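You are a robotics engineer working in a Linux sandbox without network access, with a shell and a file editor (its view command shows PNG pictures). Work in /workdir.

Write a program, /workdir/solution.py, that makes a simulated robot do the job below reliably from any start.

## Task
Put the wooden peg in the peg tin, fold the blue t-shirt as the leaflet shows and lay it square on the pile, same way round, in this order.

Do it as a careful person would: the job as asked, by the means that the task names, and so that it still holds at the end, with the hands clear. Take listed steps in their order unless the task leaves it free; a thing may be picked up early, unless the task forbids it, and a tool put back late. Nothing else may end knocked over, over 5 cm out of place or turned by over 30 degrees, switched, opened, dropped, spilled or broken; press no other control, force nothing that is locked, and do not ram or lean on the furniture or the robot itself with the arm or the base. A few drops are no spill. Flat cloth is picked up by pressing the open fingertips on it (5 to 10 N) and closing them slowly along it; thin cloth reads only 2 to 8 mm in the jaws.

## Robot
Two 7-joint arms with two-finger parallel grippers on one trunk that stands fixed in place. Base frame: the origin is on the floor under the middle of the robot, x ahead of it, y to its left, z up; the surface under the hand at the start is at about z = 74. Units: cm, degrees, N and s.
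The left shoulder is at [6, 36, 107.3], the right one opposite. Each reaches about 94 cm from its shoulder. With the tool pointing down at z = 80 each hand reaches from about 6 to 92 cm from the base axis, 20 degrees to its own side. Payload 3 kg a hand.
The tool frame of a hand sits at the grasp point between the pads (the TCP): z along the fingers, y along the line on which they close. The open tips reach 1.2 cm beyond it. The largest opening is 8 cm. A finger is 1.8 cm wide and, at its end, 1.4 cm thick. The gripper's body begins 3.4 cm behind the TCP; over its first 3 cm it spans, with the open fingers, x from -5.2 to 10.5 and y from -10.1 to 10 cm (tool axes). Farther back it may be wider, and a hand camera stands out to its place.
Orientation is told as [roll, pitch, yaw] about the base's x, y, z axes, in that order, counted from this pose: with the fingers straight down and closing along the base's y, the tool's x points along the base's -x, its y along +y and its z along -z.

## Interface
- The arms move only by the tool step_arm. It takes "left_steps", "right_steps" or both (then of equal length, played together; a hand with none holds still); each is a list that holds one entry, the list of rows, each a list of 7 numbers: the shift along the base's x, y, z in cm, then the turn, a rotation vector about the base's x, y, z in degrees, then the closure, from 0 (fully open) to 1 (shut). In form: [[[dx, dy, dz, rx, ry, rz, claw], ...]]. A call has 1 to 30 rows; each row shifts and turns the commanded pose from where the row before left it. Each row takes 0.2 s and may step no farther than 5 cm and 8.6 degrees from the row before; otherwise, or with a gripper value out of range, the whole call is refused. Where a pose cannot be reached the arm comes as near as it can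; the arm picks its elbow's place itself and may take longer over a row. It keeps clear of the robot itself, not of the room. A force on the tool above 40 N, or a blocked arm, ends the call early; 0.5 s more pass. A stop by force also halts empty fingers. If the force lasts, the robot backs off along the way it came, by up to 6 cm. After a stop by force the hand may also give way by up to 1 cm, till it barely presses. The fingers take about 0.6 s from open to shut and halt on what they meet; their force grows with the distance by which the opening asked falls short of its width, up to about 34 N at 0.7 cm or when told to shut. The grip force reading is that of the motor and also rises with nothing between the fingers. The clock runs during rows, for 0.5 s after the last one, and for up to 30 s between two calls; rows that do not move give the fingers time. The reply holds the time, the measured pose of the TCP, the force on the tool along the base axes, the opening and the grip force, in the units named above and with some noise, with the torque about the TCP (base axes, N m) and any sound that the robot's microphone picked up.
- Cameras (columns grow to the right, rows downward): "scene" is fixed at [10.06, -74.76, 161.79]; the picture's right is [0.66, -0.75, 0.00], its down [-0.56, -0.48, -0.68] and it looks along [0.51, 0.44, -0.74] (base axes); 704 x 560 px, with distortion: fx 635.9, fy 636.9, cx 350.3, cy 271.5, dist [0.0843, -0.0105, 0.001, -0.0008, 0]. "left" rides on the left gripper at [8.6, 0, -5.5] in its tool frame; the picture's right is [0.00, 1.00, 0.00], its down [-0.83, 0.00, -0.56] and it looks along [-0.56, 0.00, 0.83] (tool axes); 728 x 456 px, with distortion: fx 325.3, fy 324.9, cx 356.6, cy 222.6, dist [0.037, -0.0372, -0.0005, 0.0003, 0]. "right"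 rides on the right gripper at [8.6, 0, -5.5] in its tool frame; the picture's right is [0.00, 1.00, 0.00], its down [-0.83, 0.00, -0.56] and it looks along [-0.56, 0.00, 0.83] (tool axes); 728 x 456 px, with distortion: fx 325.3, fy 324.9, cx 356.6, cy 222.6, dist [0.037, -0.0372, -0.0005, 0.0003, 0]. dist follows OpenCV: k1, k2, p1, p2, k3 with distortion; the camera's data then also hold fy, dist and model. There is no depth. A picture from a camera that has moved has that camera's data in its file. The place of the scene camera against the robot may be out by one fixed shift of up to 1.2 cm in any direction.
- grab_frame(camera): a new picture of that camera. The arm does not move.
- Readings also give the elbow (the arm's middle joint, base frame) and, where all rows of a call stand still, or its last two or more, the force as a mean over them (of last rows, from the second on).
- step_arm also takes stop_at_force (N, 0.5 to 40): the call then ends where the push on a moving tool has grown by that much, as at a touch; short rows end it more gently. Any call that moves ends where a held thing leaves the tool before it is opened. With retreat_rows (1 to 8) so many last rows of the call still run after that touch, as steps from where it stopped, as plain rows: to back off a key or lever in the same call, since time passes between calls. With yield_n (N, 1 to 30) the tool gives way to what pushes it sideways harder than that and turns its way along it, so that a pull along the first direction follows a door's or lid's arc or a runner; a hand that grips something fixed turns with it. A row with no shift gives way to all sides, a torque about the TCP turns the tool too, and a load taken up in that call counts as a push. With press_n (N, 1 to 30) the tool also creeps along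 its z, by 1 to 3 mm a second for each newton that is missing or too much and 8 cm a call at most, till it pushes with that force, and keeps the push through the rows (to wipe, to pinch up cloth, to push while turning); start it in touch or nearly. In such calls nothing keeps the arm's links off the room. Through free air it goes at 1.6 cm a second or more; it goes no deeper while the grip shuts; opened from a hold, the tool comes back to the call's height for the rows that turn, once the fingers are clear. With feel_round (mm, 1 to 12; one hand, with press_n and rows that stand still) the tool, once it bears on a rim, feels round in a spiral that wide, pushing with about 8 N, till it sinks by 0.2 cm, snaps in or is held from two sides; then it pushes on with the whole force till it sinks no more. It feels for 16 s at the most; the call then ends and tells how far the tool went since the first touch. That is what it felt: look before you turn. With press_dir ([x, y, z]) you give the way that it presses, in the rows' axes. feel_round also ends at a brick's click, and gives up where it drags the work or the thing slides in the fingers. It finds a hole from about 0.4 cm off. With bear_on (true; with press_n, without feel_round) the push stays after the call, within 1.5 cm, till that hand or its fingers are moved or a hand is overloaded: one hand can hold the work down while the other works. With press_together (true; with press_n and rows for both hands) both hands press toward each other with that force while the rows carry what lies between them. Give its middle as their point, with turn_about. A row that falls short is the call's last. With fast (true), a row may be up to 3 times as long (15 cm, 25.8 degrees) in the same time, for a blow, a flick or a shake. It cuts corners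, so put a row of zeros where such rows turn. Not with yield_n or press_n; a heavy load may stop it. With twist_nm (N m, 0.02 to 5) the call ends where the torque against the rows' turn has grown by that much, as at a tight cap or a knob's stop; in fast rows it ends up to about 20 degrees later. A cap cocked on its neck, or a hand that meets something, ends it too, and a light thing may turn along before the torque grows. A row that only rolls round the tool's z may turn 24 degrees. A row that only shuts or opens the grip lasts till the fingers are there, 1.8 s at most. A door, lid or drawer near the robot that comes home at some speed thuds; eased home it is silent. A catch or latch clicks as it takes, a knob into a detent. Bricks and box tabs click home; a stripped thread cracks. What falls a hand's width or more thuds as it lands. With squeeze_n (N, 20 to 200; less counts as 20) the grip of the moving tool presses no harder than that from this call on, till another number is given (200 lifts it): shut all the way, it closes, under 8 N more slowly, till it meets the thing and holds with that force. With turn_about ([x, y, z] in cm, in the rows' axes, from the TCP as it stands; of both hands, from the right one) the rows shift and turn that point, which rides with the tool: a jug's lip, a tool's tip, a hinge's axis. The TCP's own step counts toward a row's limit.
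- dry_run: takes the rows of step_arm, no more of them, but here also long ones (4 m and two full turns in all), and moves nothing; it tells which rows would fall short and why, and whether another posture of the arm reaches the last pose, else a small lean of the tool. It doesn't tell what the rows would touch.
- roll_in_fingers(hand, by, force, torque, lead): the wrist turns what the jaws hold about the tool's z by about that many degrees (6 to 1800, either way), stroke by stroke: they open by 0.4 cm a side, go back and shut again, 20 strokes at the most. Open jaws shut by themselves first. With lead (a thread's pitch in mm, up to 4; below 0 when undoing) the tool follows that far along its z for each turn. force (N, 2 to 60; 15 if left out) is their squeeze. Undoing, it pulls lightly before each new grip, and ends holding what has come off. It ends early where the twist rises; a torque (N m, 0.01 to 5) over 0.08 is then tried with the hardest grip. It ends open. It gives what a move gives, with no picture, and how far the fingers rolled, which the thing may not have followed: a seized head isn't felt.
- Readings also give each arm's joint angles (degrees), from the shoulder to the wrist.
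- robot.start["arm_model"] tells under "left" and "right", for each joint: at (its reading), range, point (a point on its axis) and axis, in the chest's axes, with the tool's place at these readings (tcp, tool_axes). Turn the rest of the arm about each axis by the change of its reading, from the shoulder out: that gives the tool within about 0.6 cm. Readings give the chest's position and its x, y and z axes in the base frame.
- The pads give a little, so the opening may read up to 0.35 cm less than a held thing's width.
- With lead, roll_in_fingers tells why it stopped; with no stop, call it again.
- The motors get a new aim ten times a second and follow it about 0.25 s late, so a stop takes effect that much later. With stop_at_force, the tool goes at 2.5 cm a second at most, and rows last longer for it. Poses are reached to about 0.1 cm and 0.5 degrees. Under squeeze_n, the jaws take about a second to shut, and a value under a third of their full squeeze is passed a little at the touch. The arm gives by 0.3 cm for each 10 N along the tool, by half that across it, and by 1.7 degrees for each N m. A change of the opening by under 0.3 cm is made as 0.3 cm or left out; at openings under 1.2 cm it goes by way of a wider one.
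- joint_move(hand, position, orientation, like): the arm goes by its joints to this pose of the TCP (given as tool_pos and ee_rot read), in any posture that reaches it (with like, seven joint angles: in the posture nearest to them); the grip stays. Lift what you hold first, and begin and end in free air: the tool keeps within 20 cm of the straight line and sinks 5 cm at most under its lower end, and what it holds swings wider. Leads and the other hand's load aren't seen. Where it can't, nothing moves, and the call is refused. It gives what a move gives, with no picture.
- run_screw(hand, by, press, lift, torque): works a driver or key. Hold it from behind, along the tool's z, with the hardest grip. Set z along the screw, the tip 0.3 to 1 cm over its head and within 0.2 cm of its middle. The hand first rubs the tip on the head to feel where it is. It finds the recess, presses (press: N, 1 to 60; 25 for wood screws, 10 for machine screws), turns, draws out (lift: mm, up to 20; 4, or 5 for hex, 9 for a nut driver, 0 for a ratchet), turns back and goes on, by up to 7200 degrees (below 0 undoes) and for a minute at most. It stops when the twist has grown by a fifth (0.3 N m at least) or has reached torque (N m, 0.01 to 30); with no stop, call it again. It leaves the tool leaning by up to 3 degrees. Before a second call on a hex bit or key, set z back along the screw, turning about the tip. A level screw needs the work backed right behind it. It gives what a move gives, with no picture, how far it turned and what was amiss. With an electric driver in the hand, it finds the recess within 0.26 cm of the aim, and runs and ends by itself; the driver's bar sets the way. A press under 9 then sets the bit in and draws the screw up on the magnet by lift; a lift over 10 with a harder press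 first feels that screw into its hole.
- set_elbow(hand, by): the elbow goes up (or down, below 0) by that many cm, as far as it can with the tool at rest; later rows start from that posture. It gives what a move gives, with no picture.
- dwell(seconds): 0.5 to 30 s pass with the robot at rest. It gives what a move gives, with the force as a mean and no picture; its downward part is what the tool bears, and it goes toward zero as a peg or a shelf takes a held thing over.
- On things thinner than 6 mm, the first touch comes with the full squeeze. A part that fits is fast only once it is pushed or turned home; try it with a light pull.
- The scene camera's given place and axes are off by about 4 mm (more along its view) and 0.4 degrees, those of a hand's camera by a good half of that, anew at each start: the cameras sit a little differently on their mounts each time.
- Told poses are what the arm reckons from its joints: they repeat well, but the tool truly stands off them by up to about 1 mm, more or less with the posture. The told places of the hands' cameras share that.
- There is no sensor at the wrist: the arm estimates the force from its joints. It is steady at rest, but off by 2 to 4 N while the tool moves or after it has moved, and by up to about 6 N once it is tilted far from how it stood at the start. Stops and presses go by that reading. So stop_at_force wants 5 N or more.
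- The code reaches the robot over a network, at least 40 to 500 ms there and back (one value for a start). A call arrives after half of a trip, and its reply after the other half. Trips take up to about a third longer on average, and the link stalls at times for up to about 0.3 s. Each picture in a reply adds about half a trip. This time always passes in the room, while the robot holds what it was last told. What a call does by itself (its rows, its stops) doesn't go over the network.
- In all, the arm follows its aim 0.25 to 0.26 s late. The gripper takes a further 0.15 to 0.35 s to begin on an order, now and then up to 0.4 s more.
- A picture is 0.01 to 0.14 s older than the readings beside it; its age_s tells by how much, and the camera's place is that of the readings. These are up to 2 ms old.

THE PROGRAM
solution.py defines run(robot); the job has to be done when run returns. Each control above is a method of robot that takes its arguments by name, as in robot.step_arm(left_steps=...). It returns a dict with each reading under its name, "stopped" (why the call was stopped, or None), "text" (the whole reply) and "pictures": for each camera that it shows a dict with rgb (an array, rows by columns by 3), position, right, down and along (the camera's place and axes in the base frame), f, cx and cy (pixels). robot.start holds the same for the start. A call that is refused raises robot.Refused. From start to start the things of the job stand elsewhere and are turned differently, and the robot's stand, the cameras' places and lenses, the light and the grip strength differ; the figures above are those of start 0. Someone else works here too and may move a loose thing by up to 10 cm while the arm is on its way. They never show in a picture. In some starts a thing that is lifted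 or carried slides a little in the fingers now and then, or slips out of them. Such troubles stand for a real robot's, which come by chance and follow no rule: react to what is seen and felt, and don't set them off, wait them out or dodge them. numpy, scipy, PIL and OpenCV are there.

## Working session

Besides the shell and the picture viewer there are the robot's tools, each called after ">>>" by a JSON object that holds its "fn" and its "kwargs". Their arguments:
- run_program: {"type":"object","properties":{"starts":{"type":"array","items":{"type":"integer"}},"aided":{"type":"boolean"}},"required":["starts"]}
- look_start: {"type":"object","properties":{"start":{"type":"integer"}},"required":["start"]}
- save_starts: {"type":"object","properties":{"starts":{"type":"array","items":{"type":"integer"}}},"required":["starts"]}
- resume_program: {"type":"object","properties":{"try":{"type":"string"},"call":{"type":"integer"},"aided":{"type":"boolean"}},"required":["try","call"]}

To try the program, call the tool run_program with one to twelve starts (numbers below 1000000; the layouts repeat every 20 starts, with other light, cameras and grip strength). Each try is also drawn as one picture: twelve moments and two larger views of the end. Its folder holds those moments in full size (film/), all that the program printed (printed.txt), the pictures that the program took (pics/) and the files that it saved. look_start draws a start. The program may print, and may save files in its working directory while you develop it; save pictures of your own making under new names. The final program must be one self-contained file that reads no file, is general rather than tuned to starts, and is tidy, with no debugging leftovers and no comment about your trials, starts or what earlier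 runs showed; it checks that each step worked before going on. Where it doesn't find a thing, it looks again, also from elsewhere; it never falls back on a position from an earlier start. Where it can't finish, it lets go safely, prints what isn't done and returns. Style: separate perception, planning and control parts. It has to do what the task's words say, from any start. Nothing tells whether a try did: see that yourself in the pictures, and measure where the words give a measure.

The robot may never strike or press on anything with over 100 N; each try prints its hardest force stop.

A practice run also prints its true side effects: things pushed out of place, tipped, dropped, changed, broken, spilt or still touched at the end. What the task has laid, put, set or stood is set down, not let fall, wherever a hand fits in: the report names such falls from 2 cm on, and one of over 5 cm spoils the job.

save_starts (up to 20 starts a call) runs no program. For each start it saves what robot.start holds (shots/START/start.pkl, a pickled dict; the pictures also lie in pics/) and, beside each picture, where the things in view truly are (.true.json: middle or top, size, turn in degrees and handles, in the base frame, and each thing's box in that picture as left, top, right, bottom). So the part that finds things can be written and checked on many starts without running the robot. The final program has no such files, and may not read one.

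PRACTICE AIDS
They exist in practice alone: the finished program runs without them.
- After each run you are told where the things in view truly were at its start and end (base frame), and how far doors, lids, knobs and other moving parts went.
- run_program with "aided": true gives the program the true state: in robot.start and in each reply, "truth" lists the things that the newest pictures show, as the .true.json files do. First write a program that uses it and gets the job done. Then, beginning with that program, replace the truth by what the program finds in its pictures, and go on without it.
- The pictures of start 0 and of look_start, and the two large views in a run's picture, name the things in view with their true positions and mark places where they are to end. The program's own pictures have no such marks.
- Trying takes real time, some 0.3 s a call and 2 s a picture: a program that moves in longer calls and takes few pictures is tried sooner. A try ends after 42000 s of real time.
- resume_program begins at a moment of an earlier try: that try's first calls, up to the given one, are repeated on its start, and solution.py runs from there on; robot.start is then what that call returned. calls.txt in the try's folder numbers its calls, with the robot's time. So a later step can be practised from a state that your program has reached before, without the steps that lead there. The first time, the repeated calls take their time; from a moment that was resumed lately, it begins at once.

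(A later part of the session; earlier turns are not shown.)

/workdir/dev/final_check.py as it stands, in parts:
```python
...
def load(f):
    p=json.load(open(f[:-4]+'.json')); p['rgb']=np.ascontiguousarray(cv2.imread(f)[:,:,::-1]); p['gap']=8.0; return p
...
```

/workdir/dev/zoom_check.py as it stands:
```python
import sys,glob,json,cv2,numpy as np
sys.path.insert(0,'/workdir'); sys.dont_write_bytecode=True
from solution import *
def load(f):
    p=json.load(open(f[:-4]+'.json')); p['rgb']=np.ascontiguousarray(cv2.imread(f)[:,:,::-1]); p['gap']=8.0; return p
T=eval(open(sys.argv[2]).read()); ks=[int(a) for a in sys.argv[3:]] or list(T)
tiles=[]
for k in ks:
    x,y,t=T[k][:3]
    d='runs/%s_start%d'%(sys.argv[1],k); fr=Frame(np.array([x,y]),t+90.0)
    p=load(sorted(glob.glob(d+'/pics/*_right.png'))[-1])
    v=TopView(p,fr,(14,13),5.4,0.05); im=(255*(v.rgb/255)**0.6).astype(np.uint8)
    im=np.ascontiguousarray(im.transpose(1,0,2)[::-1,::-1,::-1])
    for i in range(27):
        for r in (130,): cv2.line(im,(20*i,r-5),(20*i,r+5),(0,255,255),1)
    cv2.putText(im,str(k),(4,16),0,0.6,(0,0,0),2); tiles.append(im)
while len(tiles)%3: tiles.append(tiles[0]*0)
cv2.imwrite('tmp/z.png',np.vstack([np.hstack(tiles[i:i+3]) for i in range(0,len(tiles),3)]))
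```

>>> {"fn": "run_program", "kwargs": {"starts": [5011,5132,5240,5354,5475,5597,5618,5736,5841,5964,6087,6113]}}

```text
start 5011: the program ran to its end; ended at 295 s after 127 calls; force stops 0; side effects: none; picture: runs/037_start5011/film.png
truly, at the start (base frame, cm): wooden peg middle [39.0, 12.1, 74.8], turned -69.0 degrees; peg tin middle [57.9, 12.7, 76.5], turned -174.0 degrees; blue t-shirt middle [49.8, -22.5, 74.2], its own corners (two of the hem, then the upper outer ends) [[27.3, -40.0, 74.2], [26.0, -6.8, 74.2], [60.2, 3.2, 74.3], [62.3, -47.2, 74.3]], the middle of its top edge [70.1, -21.7, 74.2], 100% lying open
truly, at the end (base frame, cm): wooden peg middle [57.8, 12.8, 77.5], turned 156.0 degrees; peg tin middle [58.1, 13.1, 76.5], turned -174.0 degrees; blue t-shirt middle [51.9, -64.4, 79.3], its own corners (two of the hem, then the upper outer ends) [[62.5, -60.1, 78.6], [61.8, -68.9, 78.6], [55.3, -60.1, 79.6], [55.1, -70.6, 80.5]], the middle of its top edge [63.1, -64.6, 78.2], 27% lying open; folded blue t-shirt middle [51.8, -64.4, 77.1], turned -96.0 degrees; folded blue t-shirt middle [52.8, -65.2, 75.0], turned -97.0 degrees; t-shirt leaflet middle [83.6, -52.2, 87.3], turned -92.0 degrees
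Done: the peg is in its tin and the folded t-shirt lies on the pile.

start 5132: the program ran to its end; ended at 282 s after 127 calls; force stops 0; side effects: none; picture: runs/037_start5132/film.png
truly, at the start (base frame, cm): wooden peg middle [50.8, 20.5, 74.8], turned -100.0 degrees; peg tin middle [48.4, 11.3, 76.5], turned -138.0 degrees; blue t-shirt middle [50.1, -19.4, 74.2], its own corners (two of the hem, then the upper outer ends) [[28.2, -37.7, 74.2], [25.8, -4.5, 74.2], [59.8, 6.6, 74.3], [63.4, -43.8, 74.3]], the middle of its top edge [70.3, -18.0, 74.2], 100% lying open
truly, at the end (base frame, cm): wooden peg middle [48.4, 11.0, 77.5], turned 146.0 degrees; peg tin middle [48.6, 11.7, 76.5], turned -138.0 degrees; blue t-shirt middle [49.8, -59.7, 79.4], its own corners (two of the hem, then the upper outer ends) [[59.6, -55.4, 78.8], [61.1, -62.8, 78.8], [52.5, -52.9, 79.1], [52.9, -64.9, 80.4]], the middle of its top edge [61.1, -58.9, 78.5], 27% lying open; folded blue t-shirt middle [49.9, -59.3, 77.1], turned -83.0 degrees; folded blue t-shirt middle [51.1, -58.9, 75.0], turned -83.0 degrees; t-shirt leaflet middle [82.6, -49.5, 87.3], turned -86.0 degrees
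Done: the peg is in its tin and the folded t-shirt lies on the pile.

start 5240: the program ran to its end; ended at 219 s after 109 calls; force stops 0; side effects: none; picture: runs/037_start5240/film.png
truly, at the start (base frame, cm): wooden peg middle [58.9, 17.7, 74.8], turned 1.0 degrees; peg tin middle [49.2, 19.0, 76.5], turned 58.0 degrees; blue t-shirt middle [55.1, -14.4, 74.2], its own corners (two of the hem, then the upper outer ends) [[33.2, -32.7, 74.2], [30.8, 0.5, 74.2], [64.8, 11.6, 74.3], [68.4, -38.8, 74.3]], the middle of its top edge [75.3, -13.0, 74.2], 100% lying open; folded blue t-shirt middle [48.3, -51.1, 77.1], turned -99.0 degrees; t-shirt leaflet middle [87.1, -52.2, 87.3], turned -93.0 degrees; folded blue t-shirt middle [49.2, -51.4, 75.0], turned -101.0 degrees
truly, at the end (base frame, cm): wooden peg middle [49.4, 19.0, 77.3], turned -22.0 degrees; peg tin middle [49.2, 19.1, 76.5], turned 58.0 degrees; blue t-shirt middle [47.5, -50.6, 79.3], its own corners (two of the hem, then the upper outer ends) [[58.5, -48.4, 78.6], [56.8, -57.4, 78.6], [52.3, -45.1, 80.4], [51.0, -56.6, 79.4]], the middle of its top edge [58.5, -51.9, 78.2], 27% lying open; folded blue t-shirt middle [46.9, -50.6, 77.1], turned -101.0 degrees; folded blue t-shirt middle [47.7, -51.5, 75.0], turned -102.0 degrees; t-shirt leaflet middle [87.1, -52.2, 87.3], turned -93.0 degrees
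Done: the peg is in its tin and the folded t-shirt lies on the pile.

start 5354: the program ran to its end; ended at 243 s after 109 calls; force stops 0; side effects: none; picture: runs/037_start5354/film.png
truly, at the start (base frame, cm): wooden peg middle [50.1, 22.2, 74.8], turned 172.0 degrees; peg tin middle [41.1, 20.1, 76.5], turned 55.0 degrees; blue t-shirt middle [58.6, -14.6, 74.2], its own corners (two of the hem, then the upper outer ends) [[37.0, -33.2, 74.2], [34.1, 0.0, 74.2], [67.9, 11.5, 74.3], [72.2, -38.8, 74.3]], the middle of its top edge [78.8, -12.9, 74.2], 100% lying open; folded blue t-shirt middle [55.5, -56.9, 77.1], turned -75.0 degrees; folded blue t-shirt middle [56.5, -55.7, 75.0], turned -78.0 degrees
truly, at the end (base frame, cm): blue t-shirt middle [54.5, -56.9, 79.3], its own corners (two of the hem, then the upper outer ends) [[63.9, -51.0, 78.8], [65.5, -58.2, 78.9], [56.9, -50.7, 80.0], [57.9, -63.5, 79.1]], the middle of its top edge [65.4, -53.5, 78.5], 27% lying open; folded blue t-shirt middle [55.5, -56.3, 77.1], turned -78.0 degrees; folded blue t-shirt middle [56.6, -55.7, 75.0], turned -78.0 degrees; t-shirt leaflet middle [91.5, -52.5, 87.3], turned -83.0 degrees
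Done: the peg is in its tin and the folded t-shirt lies on the pile.

start 5475: the program ran to its end; ended at 262 s after 118 calls; force stops 0; side effects: none; picture: runs/037_start5475/film.png
truly, at the start (base frame, cm): wooden peg middle [33.9, 16.9, 74.8], turned 93.0 degrees; peg tin middle [42.7, 26.7, 76.5], turned 179.0 degrees; blue t-shirt middle [50.1, -19.4, 74.2], its own corners (two of the hem, then the upper outer ends) [[28.2, -37.7, 74.2], [25.8, -4.5, 74.2], [59.8, 6.6, 74.3], [63.4, -43.8, 74.3]], the middle of its top edge [70.3, -18.0, 74.2], 100% lying open
truly, at the end (base frame, cm): wooden peg middle [42.9, 26.9, 77.3], turned -13.0 degrees; peg tin middle [42.8, 26.9, 76.5], turned 179.0 degrees; blue t-shirt middle [49.9, -61.9, 79.3], its own corners (two of the hem, then the upper outer ends) [[60.7, -59.9, 78.8], [59.1, -68.4, 78.8], [54.8, -57.3, 79.8], [51.3, -68.7, 79.2]], the middle of its top edge [61.3, -63.4, 78.4], 27% lying open; folded blue t-shirt middle [50.9, -61.9, 77.1], turned -100.0 degrees; folded blue t-shirt middle [51.8, -62.9, 75.0], turned -101.0 degrees; t-shirt leaflet middle [80.5, -60.8, 87.3], turned -85.0 degrees
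Done: the peg is in its tin and the folded t-shirt lies on the pile.

start 5597: the program ran to its end; ended at 269 s after 109 calls; force stops 0; side effects: none; picture: runs/037_start5597/film.png
truly, at the start (base frame, cm): wooden peg middle [47.3, 23.9, 74.8], turned -23.0 degrees; peg tin middle [58.8, 26.1, 76.5], turned 62.0 degrees; blue t-shirt middle [47.1, -10.4, 74.2], its own corners (two of the hem, then the upper outer ends) [[25.5, -29.1, 74.2], [22.6, 4.1, 74.2], [56.3, 15.7, 74.3], [60.8, -34.6, 74.3]], the middle of its top edge [67.3, -8.6, 74.2], 100% lying open; t-shirt leaflet middle [81.5, -54.4, 87.3], turned -102.0 degrees
truly, at the end (base frame, cm): wooden peg middle [58.7, 25.4, 77.6], turned 169.0 degrees; peg tin middle [58.9, 26.3, 76.5], turned 62.0 degrees; blue t-shirt middle [39.4, -57.7, 79.4], its own corners (two of the hem, then the upper outer ends) [[48.6, -51.8, 78.6], [50.4, -61.5, 78.8], [41.4, -52.0, 79.6], [45.0, -61.5, 79.6]], the middle of its top edge [49.6, -54.8, 78.5], 27% lying open; folded blue t-shirt middle [39.9, -57.8, 77.1], turned -78.0 degrees; folded blue t-shirt middle [41.0, -57.3, 75.0], turned -79.0 degrees; t-shirt leaflet middle [81.5, -54.4, 87.3], turned -102.0 degrees
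Done: the peg is in its tin and the folded t-shirt lies on the pile.

start 5618: the program ran to its end; ended at 272 s after 136 calls; force stops 0; side effects: none; picture: runs/037_start5618/film.png
truly, at the start (base frame, cm): wooden peg middle [30.7, 26.1, 74.8], turned 29.0 degrees; peg tin middle [52.2, 19.8, 76.5], turned 130.0 degrees; blue t-shirt middle [49.4, -16.1, 74.2], its own corners (two of the hem, then the upper outer ends) [[27.0, -33.7, 74.2], [25.6, -0.4, 74.2], [59.8, 9.6, 74.3], [62.0, -40.8, 74.3]], the middle of its top edge [69.7, -15.2, 74.2], 100% lying open; folded blue t-shirt middle [42.4, -52.8, 77.1], turned -101.0 degrees; t-shirt leaflet middle [78.7, -56.1, 87.3], turned -90.0 degrees; folded blue t-shirt middle [43.4, -53.0, 75.0], turned -104.0 degrees
truly, at the end (base frame, cm): wooden peg middle [52.1, 19.9, 77.3], turned -19.0 degrees; peg tin middle [52.3, 19.9, 76.5], turned 130.0 degrees; blue t-shirt middle [41.1, -52.4, 79.4], its own corners (two of the hem, then the upper outer ends) [[51.7, -50.4, 78.7], [49.8, -59.3, 78.8], [46.9, -48.7, 79.7], [43.3, -59.0, 80.1]], the middle of its top edge [52.3, -53.9, 78.3], 27% lying open; folded blue t-shirt middle [41.3, -52.3, 77.1], turned -103.0 degrees; folded blue t-shirt middle [42.0, -53.2, 75.0], turned -104.0 degrees; t-shirt leaflet middle [78.7, -56.1, 87.3], turned -90.0 degrees
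Done: the peg is in its tin and the folded t-shirt lies on the pile.

start 5736: the program ran to its end; ended at 264 s after 120 calls; force stops 2, the hardest at 57 N; side effects: none; picture: runs/037_start5736/film.png
truly, at the start (base frame, cm): wooden peg middle [45.5, 19.9, 74.8], turned 160.0 degrees; peg tin middle [57.4, 2.2, 76.5], turned 166.0 degrees; blue t-shirt middle [62.9, -25.6, 74.2], its own corners (two of the hem, then the upper outer ends) [[40.3, -43.0, 74.2], [39.2, -9.7, 74.2], [73.6, 0.1, 74.3], [75.2, -50.4, 74.3]], the middle of its top edge [83.2, -24.9, 74.2], 100% lying open
truly, at the end (base frame, cm): wooden peg middle [57.0, 2.1, 77.3], turned -33.0 degrees; peg tin middle [57.0, 2.1, 76.5], turned 168.0 degrees; blue t-shirt middle [54.7, -65.4, 79.4], its own corners (two of the hem, then the upper outer ends) [[64.4, -64.3, 79.0], [62.8, -72.8, 78.7], [59.9, -60.8, 79.8], [56.5, -71.6, 79.1]], the middle of its top edge [66.1, -68.2, 78.1], 27% lying open; folded blue t-shirt middle [55.1, -65.4, 77.1], turned -103.0 degrees; folded blue t-shirt middle [55.8, -66.1, 75.0], turned -104.0 degrees; t-shirt leaflet middle [91.1, -70.4, 87.3], turned -97.0 degrees
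Done: the peg is in its tin and the folded t-shirt lies on the pile.

start 5841: the program ran to its end; ended at 325 s after 127 calls; force stops 0; side effects: none; picture: runs/037_start5841/film.png
truly, at the start (base frame, cm): wooden peg middle [31.2, 8.4, 74.8], turned -30.0 degrees; peg tin middle [68.1, 12.4, 76.5], turned 160.0 degrees; blue t-shirt middle [46.6, -19.9, 74.2], its own corners (two of the hem, then the upper outer ends) [[24.5, -38.0, 74.2], [22.5, -4.8, 74.2], [56.5, 5.9, 74.3], [59.6, -44.4, 74.3]], the middle of its top edge [66.9, -18.7, 74.2], 100% lying open
truly, at the end (base frame, cm): wooden peg middle [68.2, 12.3, 77.3], turned -17.0 degrees; peg tin middle [68.1, 12.4, 76.5], turned 160.0 degrees; blue t-shirt middle [50.6, -62.4, 79.4], its own corners (two of the hem, then the upper outer ends) [[59.1, -57.1, 79.5], [62.4, -64.7, 78.8], [51.3, -54.6, 79.9], [56.8, -66.9, 79.4]], the middle of its top edge [60.4, -57.6, 78.6], 26% lying open; folded blue t-shirt middle [50.9, -62.6, 77.1], turned -72.0 degrees; folded blue t-shirt middle [51.8, -62.3, 75.0], turned -73.0 degrees; t-shirt leaflet middle [79.9, -60.6, 87.3], turned -88.0 degrees
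Done: the peg is in its tin and the folded t-shirt lies on the pile.

start 5964: the program ran to its end; ended at 239 s after 109 calls; force stops 0; side effects: none; picture: runs/037_start5964/film.png
truly, at the start (base frame, cm): wooden peg middle [31.1, 19.8, 74.8], turned 63.0 degrees; peg tin middle [41.5, 8.0, 76.5], turned 134.0 degrees; blue t-shirt middle [48.1, -18.1, 74.2], its own corners (two of the hem, then the upper outer ends) [[26.4, -36.6, 74.2], [23.7, -3.4, 74.2], [57.5, 7.9, 74.3], [61.6, -42.4, 74.3]], the middle of its top edge [68.3, -16.5, 74.2], 100% lying open; folded blue t-shirt middle [40.0, -60.0, 77.1], turned -107.0 degrees; folded blue t-shirt middle [40.9, -59.8, 75.0], turned -110.0 degrees; t-shirt leaflet middle [81.7, -50.6, 87.3], turned -92.0 degrees
truly, at the end (base frame, cm): wooden peg middle [41.5, 7.1, 77.8], turned -72.0 degrees; peg tin middle [41.6, 8.1, 76.5], turned 134.0 degrees; blue t-shirt middle [38.9, -59.6, 79.3], its own corners (two of the hem, then the upper outer ends) [[49.4, -59.1, 78.9], [47.7, -67.3, 78.7], [44.8, -55.0, 79.7], [39.3, -65.8, 79.2]], the middle of its top edge [49.5, -64.2, 78.2], 28% lying open; folded blue t-shirt middle [39.1, -59.5, 77.1], turned -110.0 degrees; folded blue t-shirt middle [39.8, -59.9, 75.0], turned -111.0 degrees; t-shirt leaflet middle [81.7, -50.6, 87.3], turned -92.0 degrees
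Done: the peg is in its tin and the folded t-shirt lies on the pile.

start 6087: the program ran to its end; ended at 274 s after 118 calls; force stops 0; side effects: none; picture: runs/037_start6087/film.png
truly, at the start (base frame, cm): wooden peg middle [40.4, 10.1, 74.8], turned 101.0 degrees; peg tin middle [65.8, 18.2, 76.5], turned -130.0 degrees; blue t-shirt middle [47.9, -24.4, 74.2], its own corners (two of the hem, then the upper outer ends) [[26.7, -43.5, 74.2], [23.1, -10.4, 74.2], [56.6, 1.9, 74.3], [62.1, -48.2, 74.3]], the middle of its top edge [68.1, -22.2, 74.2], 100% lying open; t-shirt leaflet middle [84.0, -53.3, 87.3], turned -91.0 degrees; folded blue t-shirt middle [53.2, -62.9, 77.1], turned -82.0 degrees; folded blue t-shirt middle [54.3, -61.9, 75.0], turned -85.0 degrees
truly, at the end (base frame, cm): wooden peg middle [65.5, 18.3, 77.3], turned -16.0 degrees; peg tin middle [65.8, 18.2, 76.5], turned -130.0 degrees; blue t-shirt middle [52.3, -62.7, 79.3], its own corners (two of the hem, then the upper outer ends) [[61.7, -57.5, 79.1], [63.0, -66.1, 78.7], [55.5, -57.1, 80.0], [56.8, -68.0, 79.2]], the middle of its top edge [63.5, -61.4, 78.5], 27% lying open; folded blue t-shirt middle [52.7, -62.7, 77.1], turned -85.0 degrees; folded blue t-shirt middle [54.0, -62.4, 75.0], turned -86.0 degrees; t-shirt leaflet middle [84.0, -53.3, 87.3], turned -91.0 degrees
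Done: the peg is in its tin and the folded t-shirt lies on the pile.

start 6113: the program ran to its end; ended at 281 s after 127 calls; force stops 0; side effects: none; picture: runs/037_start6113/film.png
truly, at the start (base frame, cm): wooden peg middle [55.0, 8.1, 74.8], turned 0.0 degrees; peg tin middle [66.2, 23.0, 76.5], turned 12.0 degrees; blue t-shirt middle [60.1, -24.5, 74.2], its own corners (two of the hem, then the upper outer ends) [[38.2, -42.7, 74.2], [35.8, -9.5, 74.2], [69.8, 1.5, 74.3], [73.3, -48.8, 74.3]], the middle of its top edge [80.3, -23.0, 74.2], 100% lying open
truly, at the end (base frame, cm): peg tin middle [66.2, 23.1, 76.5], turned 12.0 degrees; blue t-shirt middle [59.1, -67.0, 79.4], its own corners (two of the hem, then the upper outer ends) [[64.9, -57.8, 78.7], [69.1, -67.4, 78.6], [60.6, -59.7, 80.3], [65.6, -71.0, 79.6]], the middle of its top edge [69.3, -61.7, 77.4], 27% lying open; folded blue t-shirt middle [58.8, -67.0, 77.1], turned -65.0 degrees; folded blue t-shirt middle [59.7, -67.1, 75.0], turned -65.0 degrees; t-shirt leaflet middle [93.4, -56.6, 87.3], turned -85.0 degrees
Done: the peg is in its tin and the folded t-shirt lies on the pile.
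```

```bash
cd /workdir; cat > tmp/t037.txt <<'EOF'
{5011:(51.8,-64.4,-96,63.1,-64.6,58.1,13.1),5132:(49.9,-59.3,-83,61.1,-58.9,48.6,11.7),5240:(46.9,-50.6,-101,58.5,-51.9,49.2,19.1),5354:(55.5,-56.3,-78,65.4,-53.5,41.1,20.1),5475:(50.9,-61.9,-100,61.3,-63.4,42.8,26.9),5597:(39.9,-57.8,-78,49.6,-54.8,58.9,26.3),5618:(41.3,-52.3,-103,52.3,-53.9,52.3,19.9),5736:(55.1,-65.4,-103,66.1,-68.2,57.0,2.1),5841:(50.9,-62.6,-72,60.4,-57.6,68.1,12.4),5964:(39.1,-59.5,-110,49.5,-64.2,41.6,8.1),6087:(52.7,-62.7,-85,63.5,-61.4,65.8,18.2),6113:(58.8,-67.0,-65,69.3,-61.7,66.2,23.1)}
EOF
python3 dev/final_check.py 037 tmp/t037.txt; python3 dev/zoom_check.py 037 tmp/t037.txt; python3 - <<'EOF'
import cv2,glob,json,numpy as np
im=cv2.imread('tmp/z.png'); im=cv2.resize(im,None,fx=0.65,fy=0.65,interpolation=cv2.INTER_AREA)
m=cv2.imread('tmp/m.png'); t=np.vstack([m[300:459],m[759:918]]); t=cv2.resize(t,(im.shape[1],round(318*im.shape[1]/t.shape[1])),interpolation=cv2.INTER_AREA)
cv2.imwrite('tmp/z.png',np.vstack([im,t]))
for d in sorted(glob.glob('runs/037_*')):
    print(d[14:],*[f.split('_')[-1][0].upper()+'%d'%round(json.load(open(f))['position'][2]-74) for f in sorted(glob.glob(d+'/pics/*.json'))[3:]])
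EOF
for d in 037_start5736 037_start6087; do awk '/^[0-9]/{printf "%s",substr($4,1,1)}' runs/$d/calls.txt; echo; done; cmp solution.py runs/037_start5736/solution.py && echo "solution.py is the file that ran"; grep -n "open(\|truth\|imwrite" solution.py
```

```text
 5011 size 19.0 x 22.5 (mid width 17.9) turn +3 | edges vs pile: fold -0.7 collar +0.7 left +0.4 right -0.3 | most out of own side 0.6 | neck aside +0.5
 5132 size 18.5 x 22.7 (mid width 17.7) turn -1 | edges vs pile: fold -0.7 collar +0.3 left -1.1 right +0.7 | most out of own side 0.4 | neck aside -0.1
 5240 size 19.5 x 22.7 (mid width 17.9) turn +2 | edges vs pile: fold -1.4 collar +1.3 left +0.7 right -0.0 | most out of own side 1.1 | neck aside +0.3
 5354 size 18.4 x 22.6 (mid width 18.0) turn +3 | edges vs pile: fold +0.6 collar -0.4 left -0.1 right +0.0 | most out of own side 0.3 | neck aside +0.2
 5475 size 18.7 x 22.7 (mid width 17.9) turn +1 | edges vs pile: fold +0.0 collar -0.2 left +0.1 right -0.3 | most out of own side 0.6 | neck aside +0.2
 5597 size 20.2 x 22.0 (mid width 18.4) turn +0 | edges vs pile: fold -0.4 collar -0.5 left +1.2 right +0.1 | most out of own side 1.0 | neck aside +0.4
 5618 size 19.8 x 23.2 (mid width 18.5) turn +1 | edges vs pile: fold +0.1 collar +0.3 left +0.4 right +0.5 | most out of own side 0.7 | neck aside +1.0
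 5736 size 18.7 x 22.7 (mid width 17.9) turn +0 | edges vs pile: fold -0.3 collar +0.1 left -0.4 right +0.2 | most out of own side 0.6 | neck aside +0.2
 5841 size 19.8 x 22.6 (mid width 17.7) turn +1 | edges vs pile: fold -0.3 collar +0.2 left +0.8 right +0.1 | most out of own side 1.3 | neck aside +1.2
 5964 size 19.1 x 22.3 (mid width 18.0) turn +1 | edges vs pile: fold -1.1 collar +0.6 left -0.1 right +0.3 | most out of own side 0.7 | neck aside -0.7
 6087 size 19.2 x 22.2 (mid width 18.2) turn +2 | edges vs pile: fold -0.3 collar -0.1 left +0.5 right -0.3 | most out of own side 0.6 | neck aside -0.2
 6113 size 18.6 x 22.5 (mid width 17.5) turn +1 | edges vs pile: fold -0.9 collar +0.7 left -0.0 right -0.2 | most out of own side 0.6 | neck aside +0.2
5011 L50 L50 L26 L17 L16 L26 L26 R58 R50 L9 R9 R48 R48 L9 R10 R48 R48 R48 L8 R8 R38 R42 R42 R38 L8 R10 R42 R42
5132 L50 L50 L26 L17 L16 L26 L26 R58 R50 L10 R10 R48 R48 L10 R9 R48 R48 R48 L8 R8 R38 R42 R42 R38 L8 R10 R42 R42
5240 L50 L50 L26 L17 L16 L26 L26 R58 R50 L10 R10 R48 L9 R10 R48 R48 L8 R8 R38 R42 R42 R38 L8 R10 R42 R42
5354 L50 L50 L26 L17 L16 L26 L26 R58 R50 L10 R10 R48 L10 R9 R48 R48 L8 R8 R38 R42 R42 R38 L8 R10 R42 R42
5475 L50 L50 L26 L17 L16 L26 L26 R58 R50 L9 R9 R48 L9 R10 R48 R48 R48 L8 R8 R38 R42 R42 R38 L8 R10 R42 R42
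5597 L50 L50 L26 L17 L16 L26 L26 R58 R50 L9 R10 R48 L9 R9 R48 R48 L8 R8 R38 R42 R42 R38 L8 R10 R42 R42
5618 L50 L50 L26 L17 L16 L26 L26 R58 R50 L10 R10 R48 R48 L9 R9 R48 R48 R48 R48 L8 R8 R38 R42 R42 R38 L8 R10 R42 R42
5736 L50 L50 L26 L17 L16 L26 L26 R58 R50 L9 R10 R48 R48 L9 R10 R48 R48 L8 R8 R38 R42 R42 R38 L8 R10 R42 R42
5841 L50 L50 L26 L17 L16 L26 L26 R58 R50 L9 R9 R48 R48 L9 R10 R48 R48 R48 L8 R8 R38 R42 R42 R38 L8 R10 R42 R42
5964 L50 L50 L26 L17 L16 L26 L26 R58 R50 L10 R10 R48 L9 R9 R48 R48 L8 R8 R38 R42 R42 R38 L8 R10 R42 R42
6087 L50 L50 L26 L17 L16 L26 L26 R58 R50 L9 R9 R48 R48 L9 R9 R48 R48 L8 R8 R38 R42 R42 R38 L8 R10 R42 R42
6113 L50 L50 L26 L17 L16 L26 L26 R58 R50 L9 R10 R48 R48 L9 R10 R48 R48 R48 L8 R8 R38 R42 R42 R38 L8 R10 R42 R42
ssgsgsgsgssssgssssggsgsgjsssggsssssssgjsssssssgjsssggsssssssgjsssssssgjssggssssssssssgssssssgssssgsgjssggsssssssssgssssg
ssgsgsgsgssssgssssggsgsgjsssggsssssssgjsssssssgjsssggsssssssgjsssssssgjssggssssssssgssssssgssssgsgjssggsssssssssgssssg
solution.py is the file that ran
```

View /workdir/tmp/z.png

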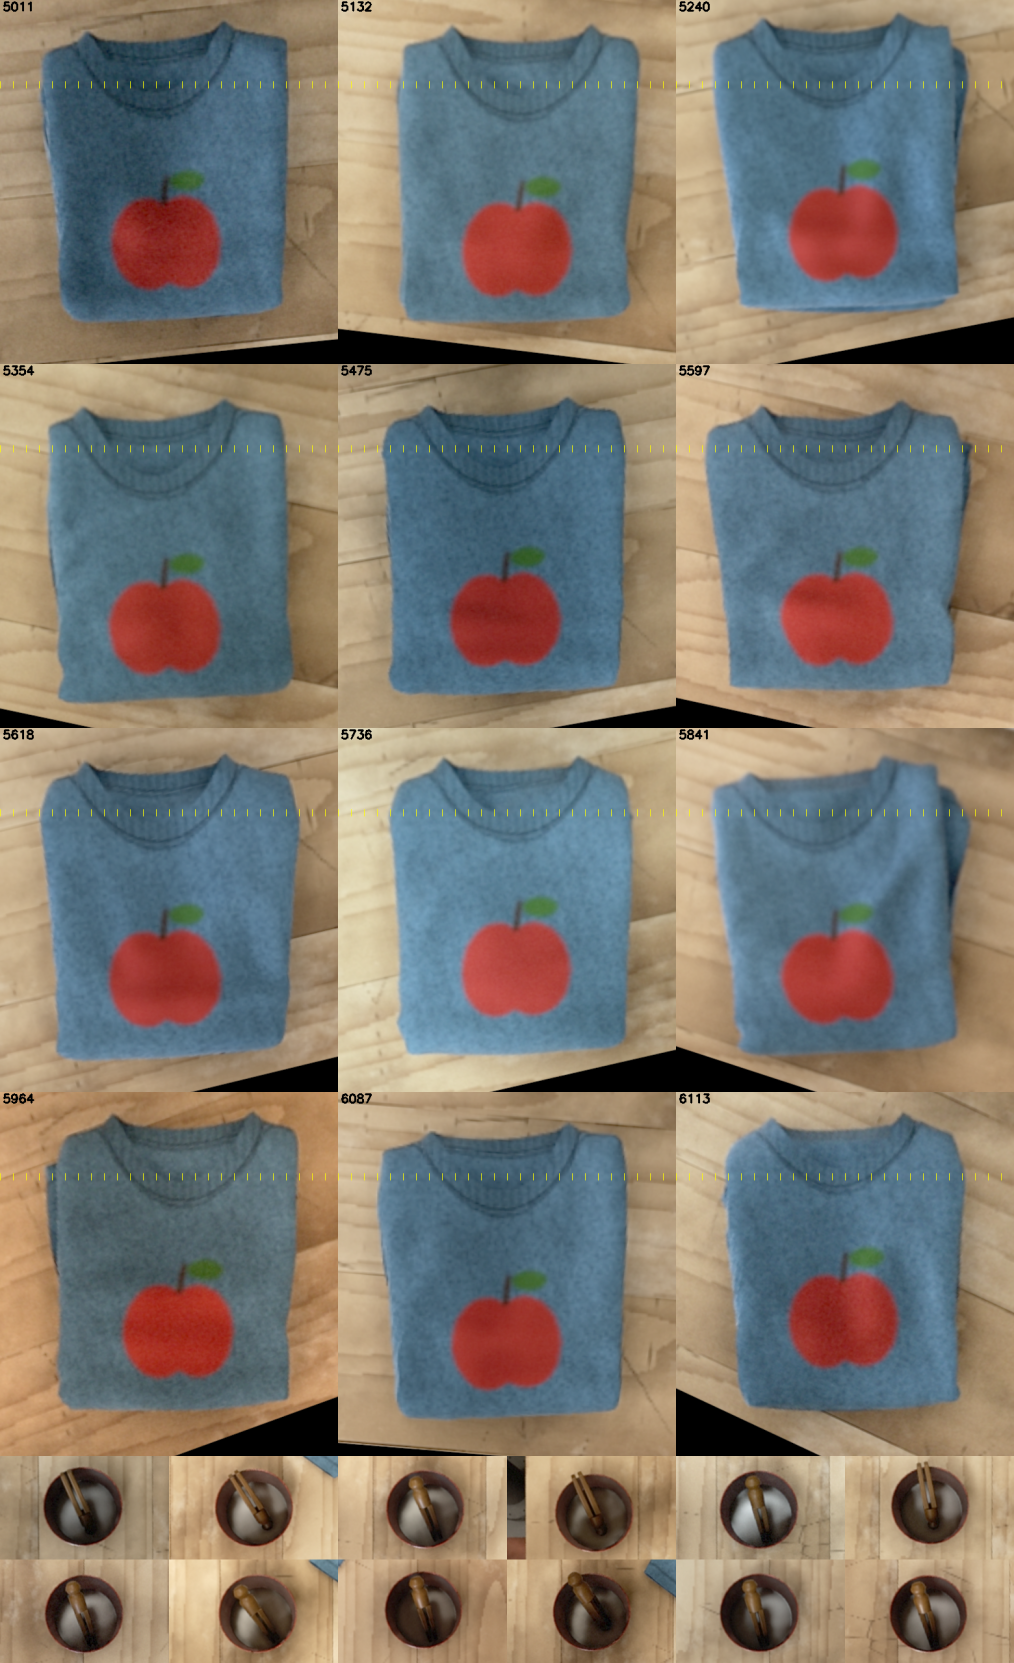

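```bash
cd /workdir && cat src/*.py | cmp - solution.py && echo "same as src" ; wc -l solution.py; python -m py_compile solution.py && echo compiles; grep -nE "open\(|pickle|imread|imwrite|\.save\(|truth|np\.load|debug|TODO" solution.py; ls -lt --time-style=full-iso | head -20; ls -d */ | head -30
```

```text
same as src
1480 solution.py
compiles
total 120
drwxr-xr-x   2 agent agent  4096 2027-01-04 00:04:48.789130523 +0000 __pycache__
drwxr-xr-x   3 agent agent  4096 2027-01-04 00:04:25.396393863 +0000 tmp
drwxr-xr-x 229 agent agent 12288 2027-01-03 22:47:55.784599977 +0000 runs
drwxr-xr-x   2 agent agent  4096 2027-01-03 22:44:09.352610146 +0000 dev
-rw-r--r--   1 agent agent 66942 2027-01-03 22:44:09.088610158 +0000 solution.py
drwxr-xr-x   2 agent agent  4096 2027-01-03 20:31:57.447037797 +0000 src
drwxr-xr-x   2 agent agent  4096 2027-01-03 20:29:38.048972619 +0000 src_018
drwxr-xr-x   2 agent agent  4096 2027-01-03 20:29:31.508972913 +0000 src_014
drwxr-xr-x   2 agent agent  4096 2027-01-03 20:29:16.812973573 +0000 src_v1
drwxr-xr-x  22 agent agent  4096 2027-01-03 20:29:04.344974133 +0000 shots
drwxr-xr-x   2 agent agent  4096 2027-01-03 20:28:50.504974754 +0000 pics
drwxr-xr-x   3 agent agent  4096 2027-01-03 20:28:50.493601163 +0000 start0
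-rw-r--r--   1 agent agent     0 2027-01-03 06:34:15.774605583 +0000 log.txt
__pycache__/
dev/
pics/
runs/
shots/
src/
src_014/
src_018/
src_v1/
start0/
tmp/
```

```bash
cd /workdir && grep -nE "#|\"\"\"" solution.py | grep -iE "start [0-9]|trial|earlier|run [0-9]|tried|showed" ; echo ---; grep -nE "^(def|class) |^# -|^# =" solution.py
```

```text
---
31:class JobError(Exception):
35:class NotSeen(JobError):
39:# ---------------------------------------------------------------- geometry
41:def heading(angle):
46:def bearing(vector):
50:def wrap(angle, period=360.0):
54:def distance(p, q):
58:def parts(count):
63:def above(xy, height):
68:def attitude(yaw, lean=(0.0, 0.0)):
75:class Frame:
114:class Pose:
143:# -------------------------------------------------------------- perception
145:def project(picture, points):
161:def finger_mask(picture):
172:class TopView:
237:def area(outline):
241:def centroid(outline):
246:def find_tin(picture, near, reach):
265:def tin_holds_peg(picture, tin):
274:def peg_contrast(brightness, angle, pixel):
292:def find_peg(picture, near, reach, tin, close=False):
315:def find_leaflet(picture, near, reach):
330:def cloth_patches(picture, near, reach, height, pixel=0.1):
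340:class Edge:
353:def fit_edge(along, across, span, side):
370:class Garment:
437:def garment_along(outline, angle):
443:def find_folded(picture, near, angle, reach, height):
448:def has_folded_size(garment, tolerance):
453:def find_spread_shirt(picture, near, reach):
461:def spread_garment(outline):
477:def red_print(picture, outline, height):
487:def find_pile(picture, near, reach, height):
499:def cloth_edge_offset(picture, point, outward, height):
508:# ---------------------------------------------------------------- planning
520:def wrist(hand, pose):
528:def reach_margin(hand, pose):
534:def crossing_margin(poses):
542:class Room:
570:def best_choice(margins, effort, starts, steps):
584:def azimuth(hand, xy):
588:def turn_between(hand, start, goal):
598:def viewing_pose(hand, centre, height, yaw=0.0):
620:class PegGrip:
656:def laying_back_path(astride):
664:def plan_peg_grip(peg, tin):
671:class Pinch:
703:def flattening_stroke(pinches):
715:def side_pinches(shirt, side):
732:def side_fold_paths(frame, pinches, side):
749:def side_fold_poses(shirt, side):
758:def first_side(room, shirt):
768:def pair_pose(hand, frame, height, lean, splay=(12.0, 12.0)):
776:def hem_pinches(strip):
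782:def hem_fold_paths(strip, pinches, draw):
795:def sliding_poses(shirt, side):
802:def place_for_side_fold(room, shirt, side):
821:def sliding_effort(move):
825:def place_for_hem_fold(room, strip):
848:def folded_ground(middle):
864:def packet_pose(hand, frame, height, lean):
869:def packet_pinches(fold):
876:def lifted(fold, part):
881:def lifting_paths(fold):
886:def laying_paths(fold, pile):
899:def pushing_pose(pile, side, stand_off=0.0):
905:def pushing_way(start, goal, side):
915:class Meeting:
921:def plan_meeting(room, home):
946:def turning_place(room, near):
953:# ----------------------------------------------------------------- control
958:class Arms:
1104:# ----------------------------------------------------------------- the job
1112:class Job:
1464:def run(robot):
```

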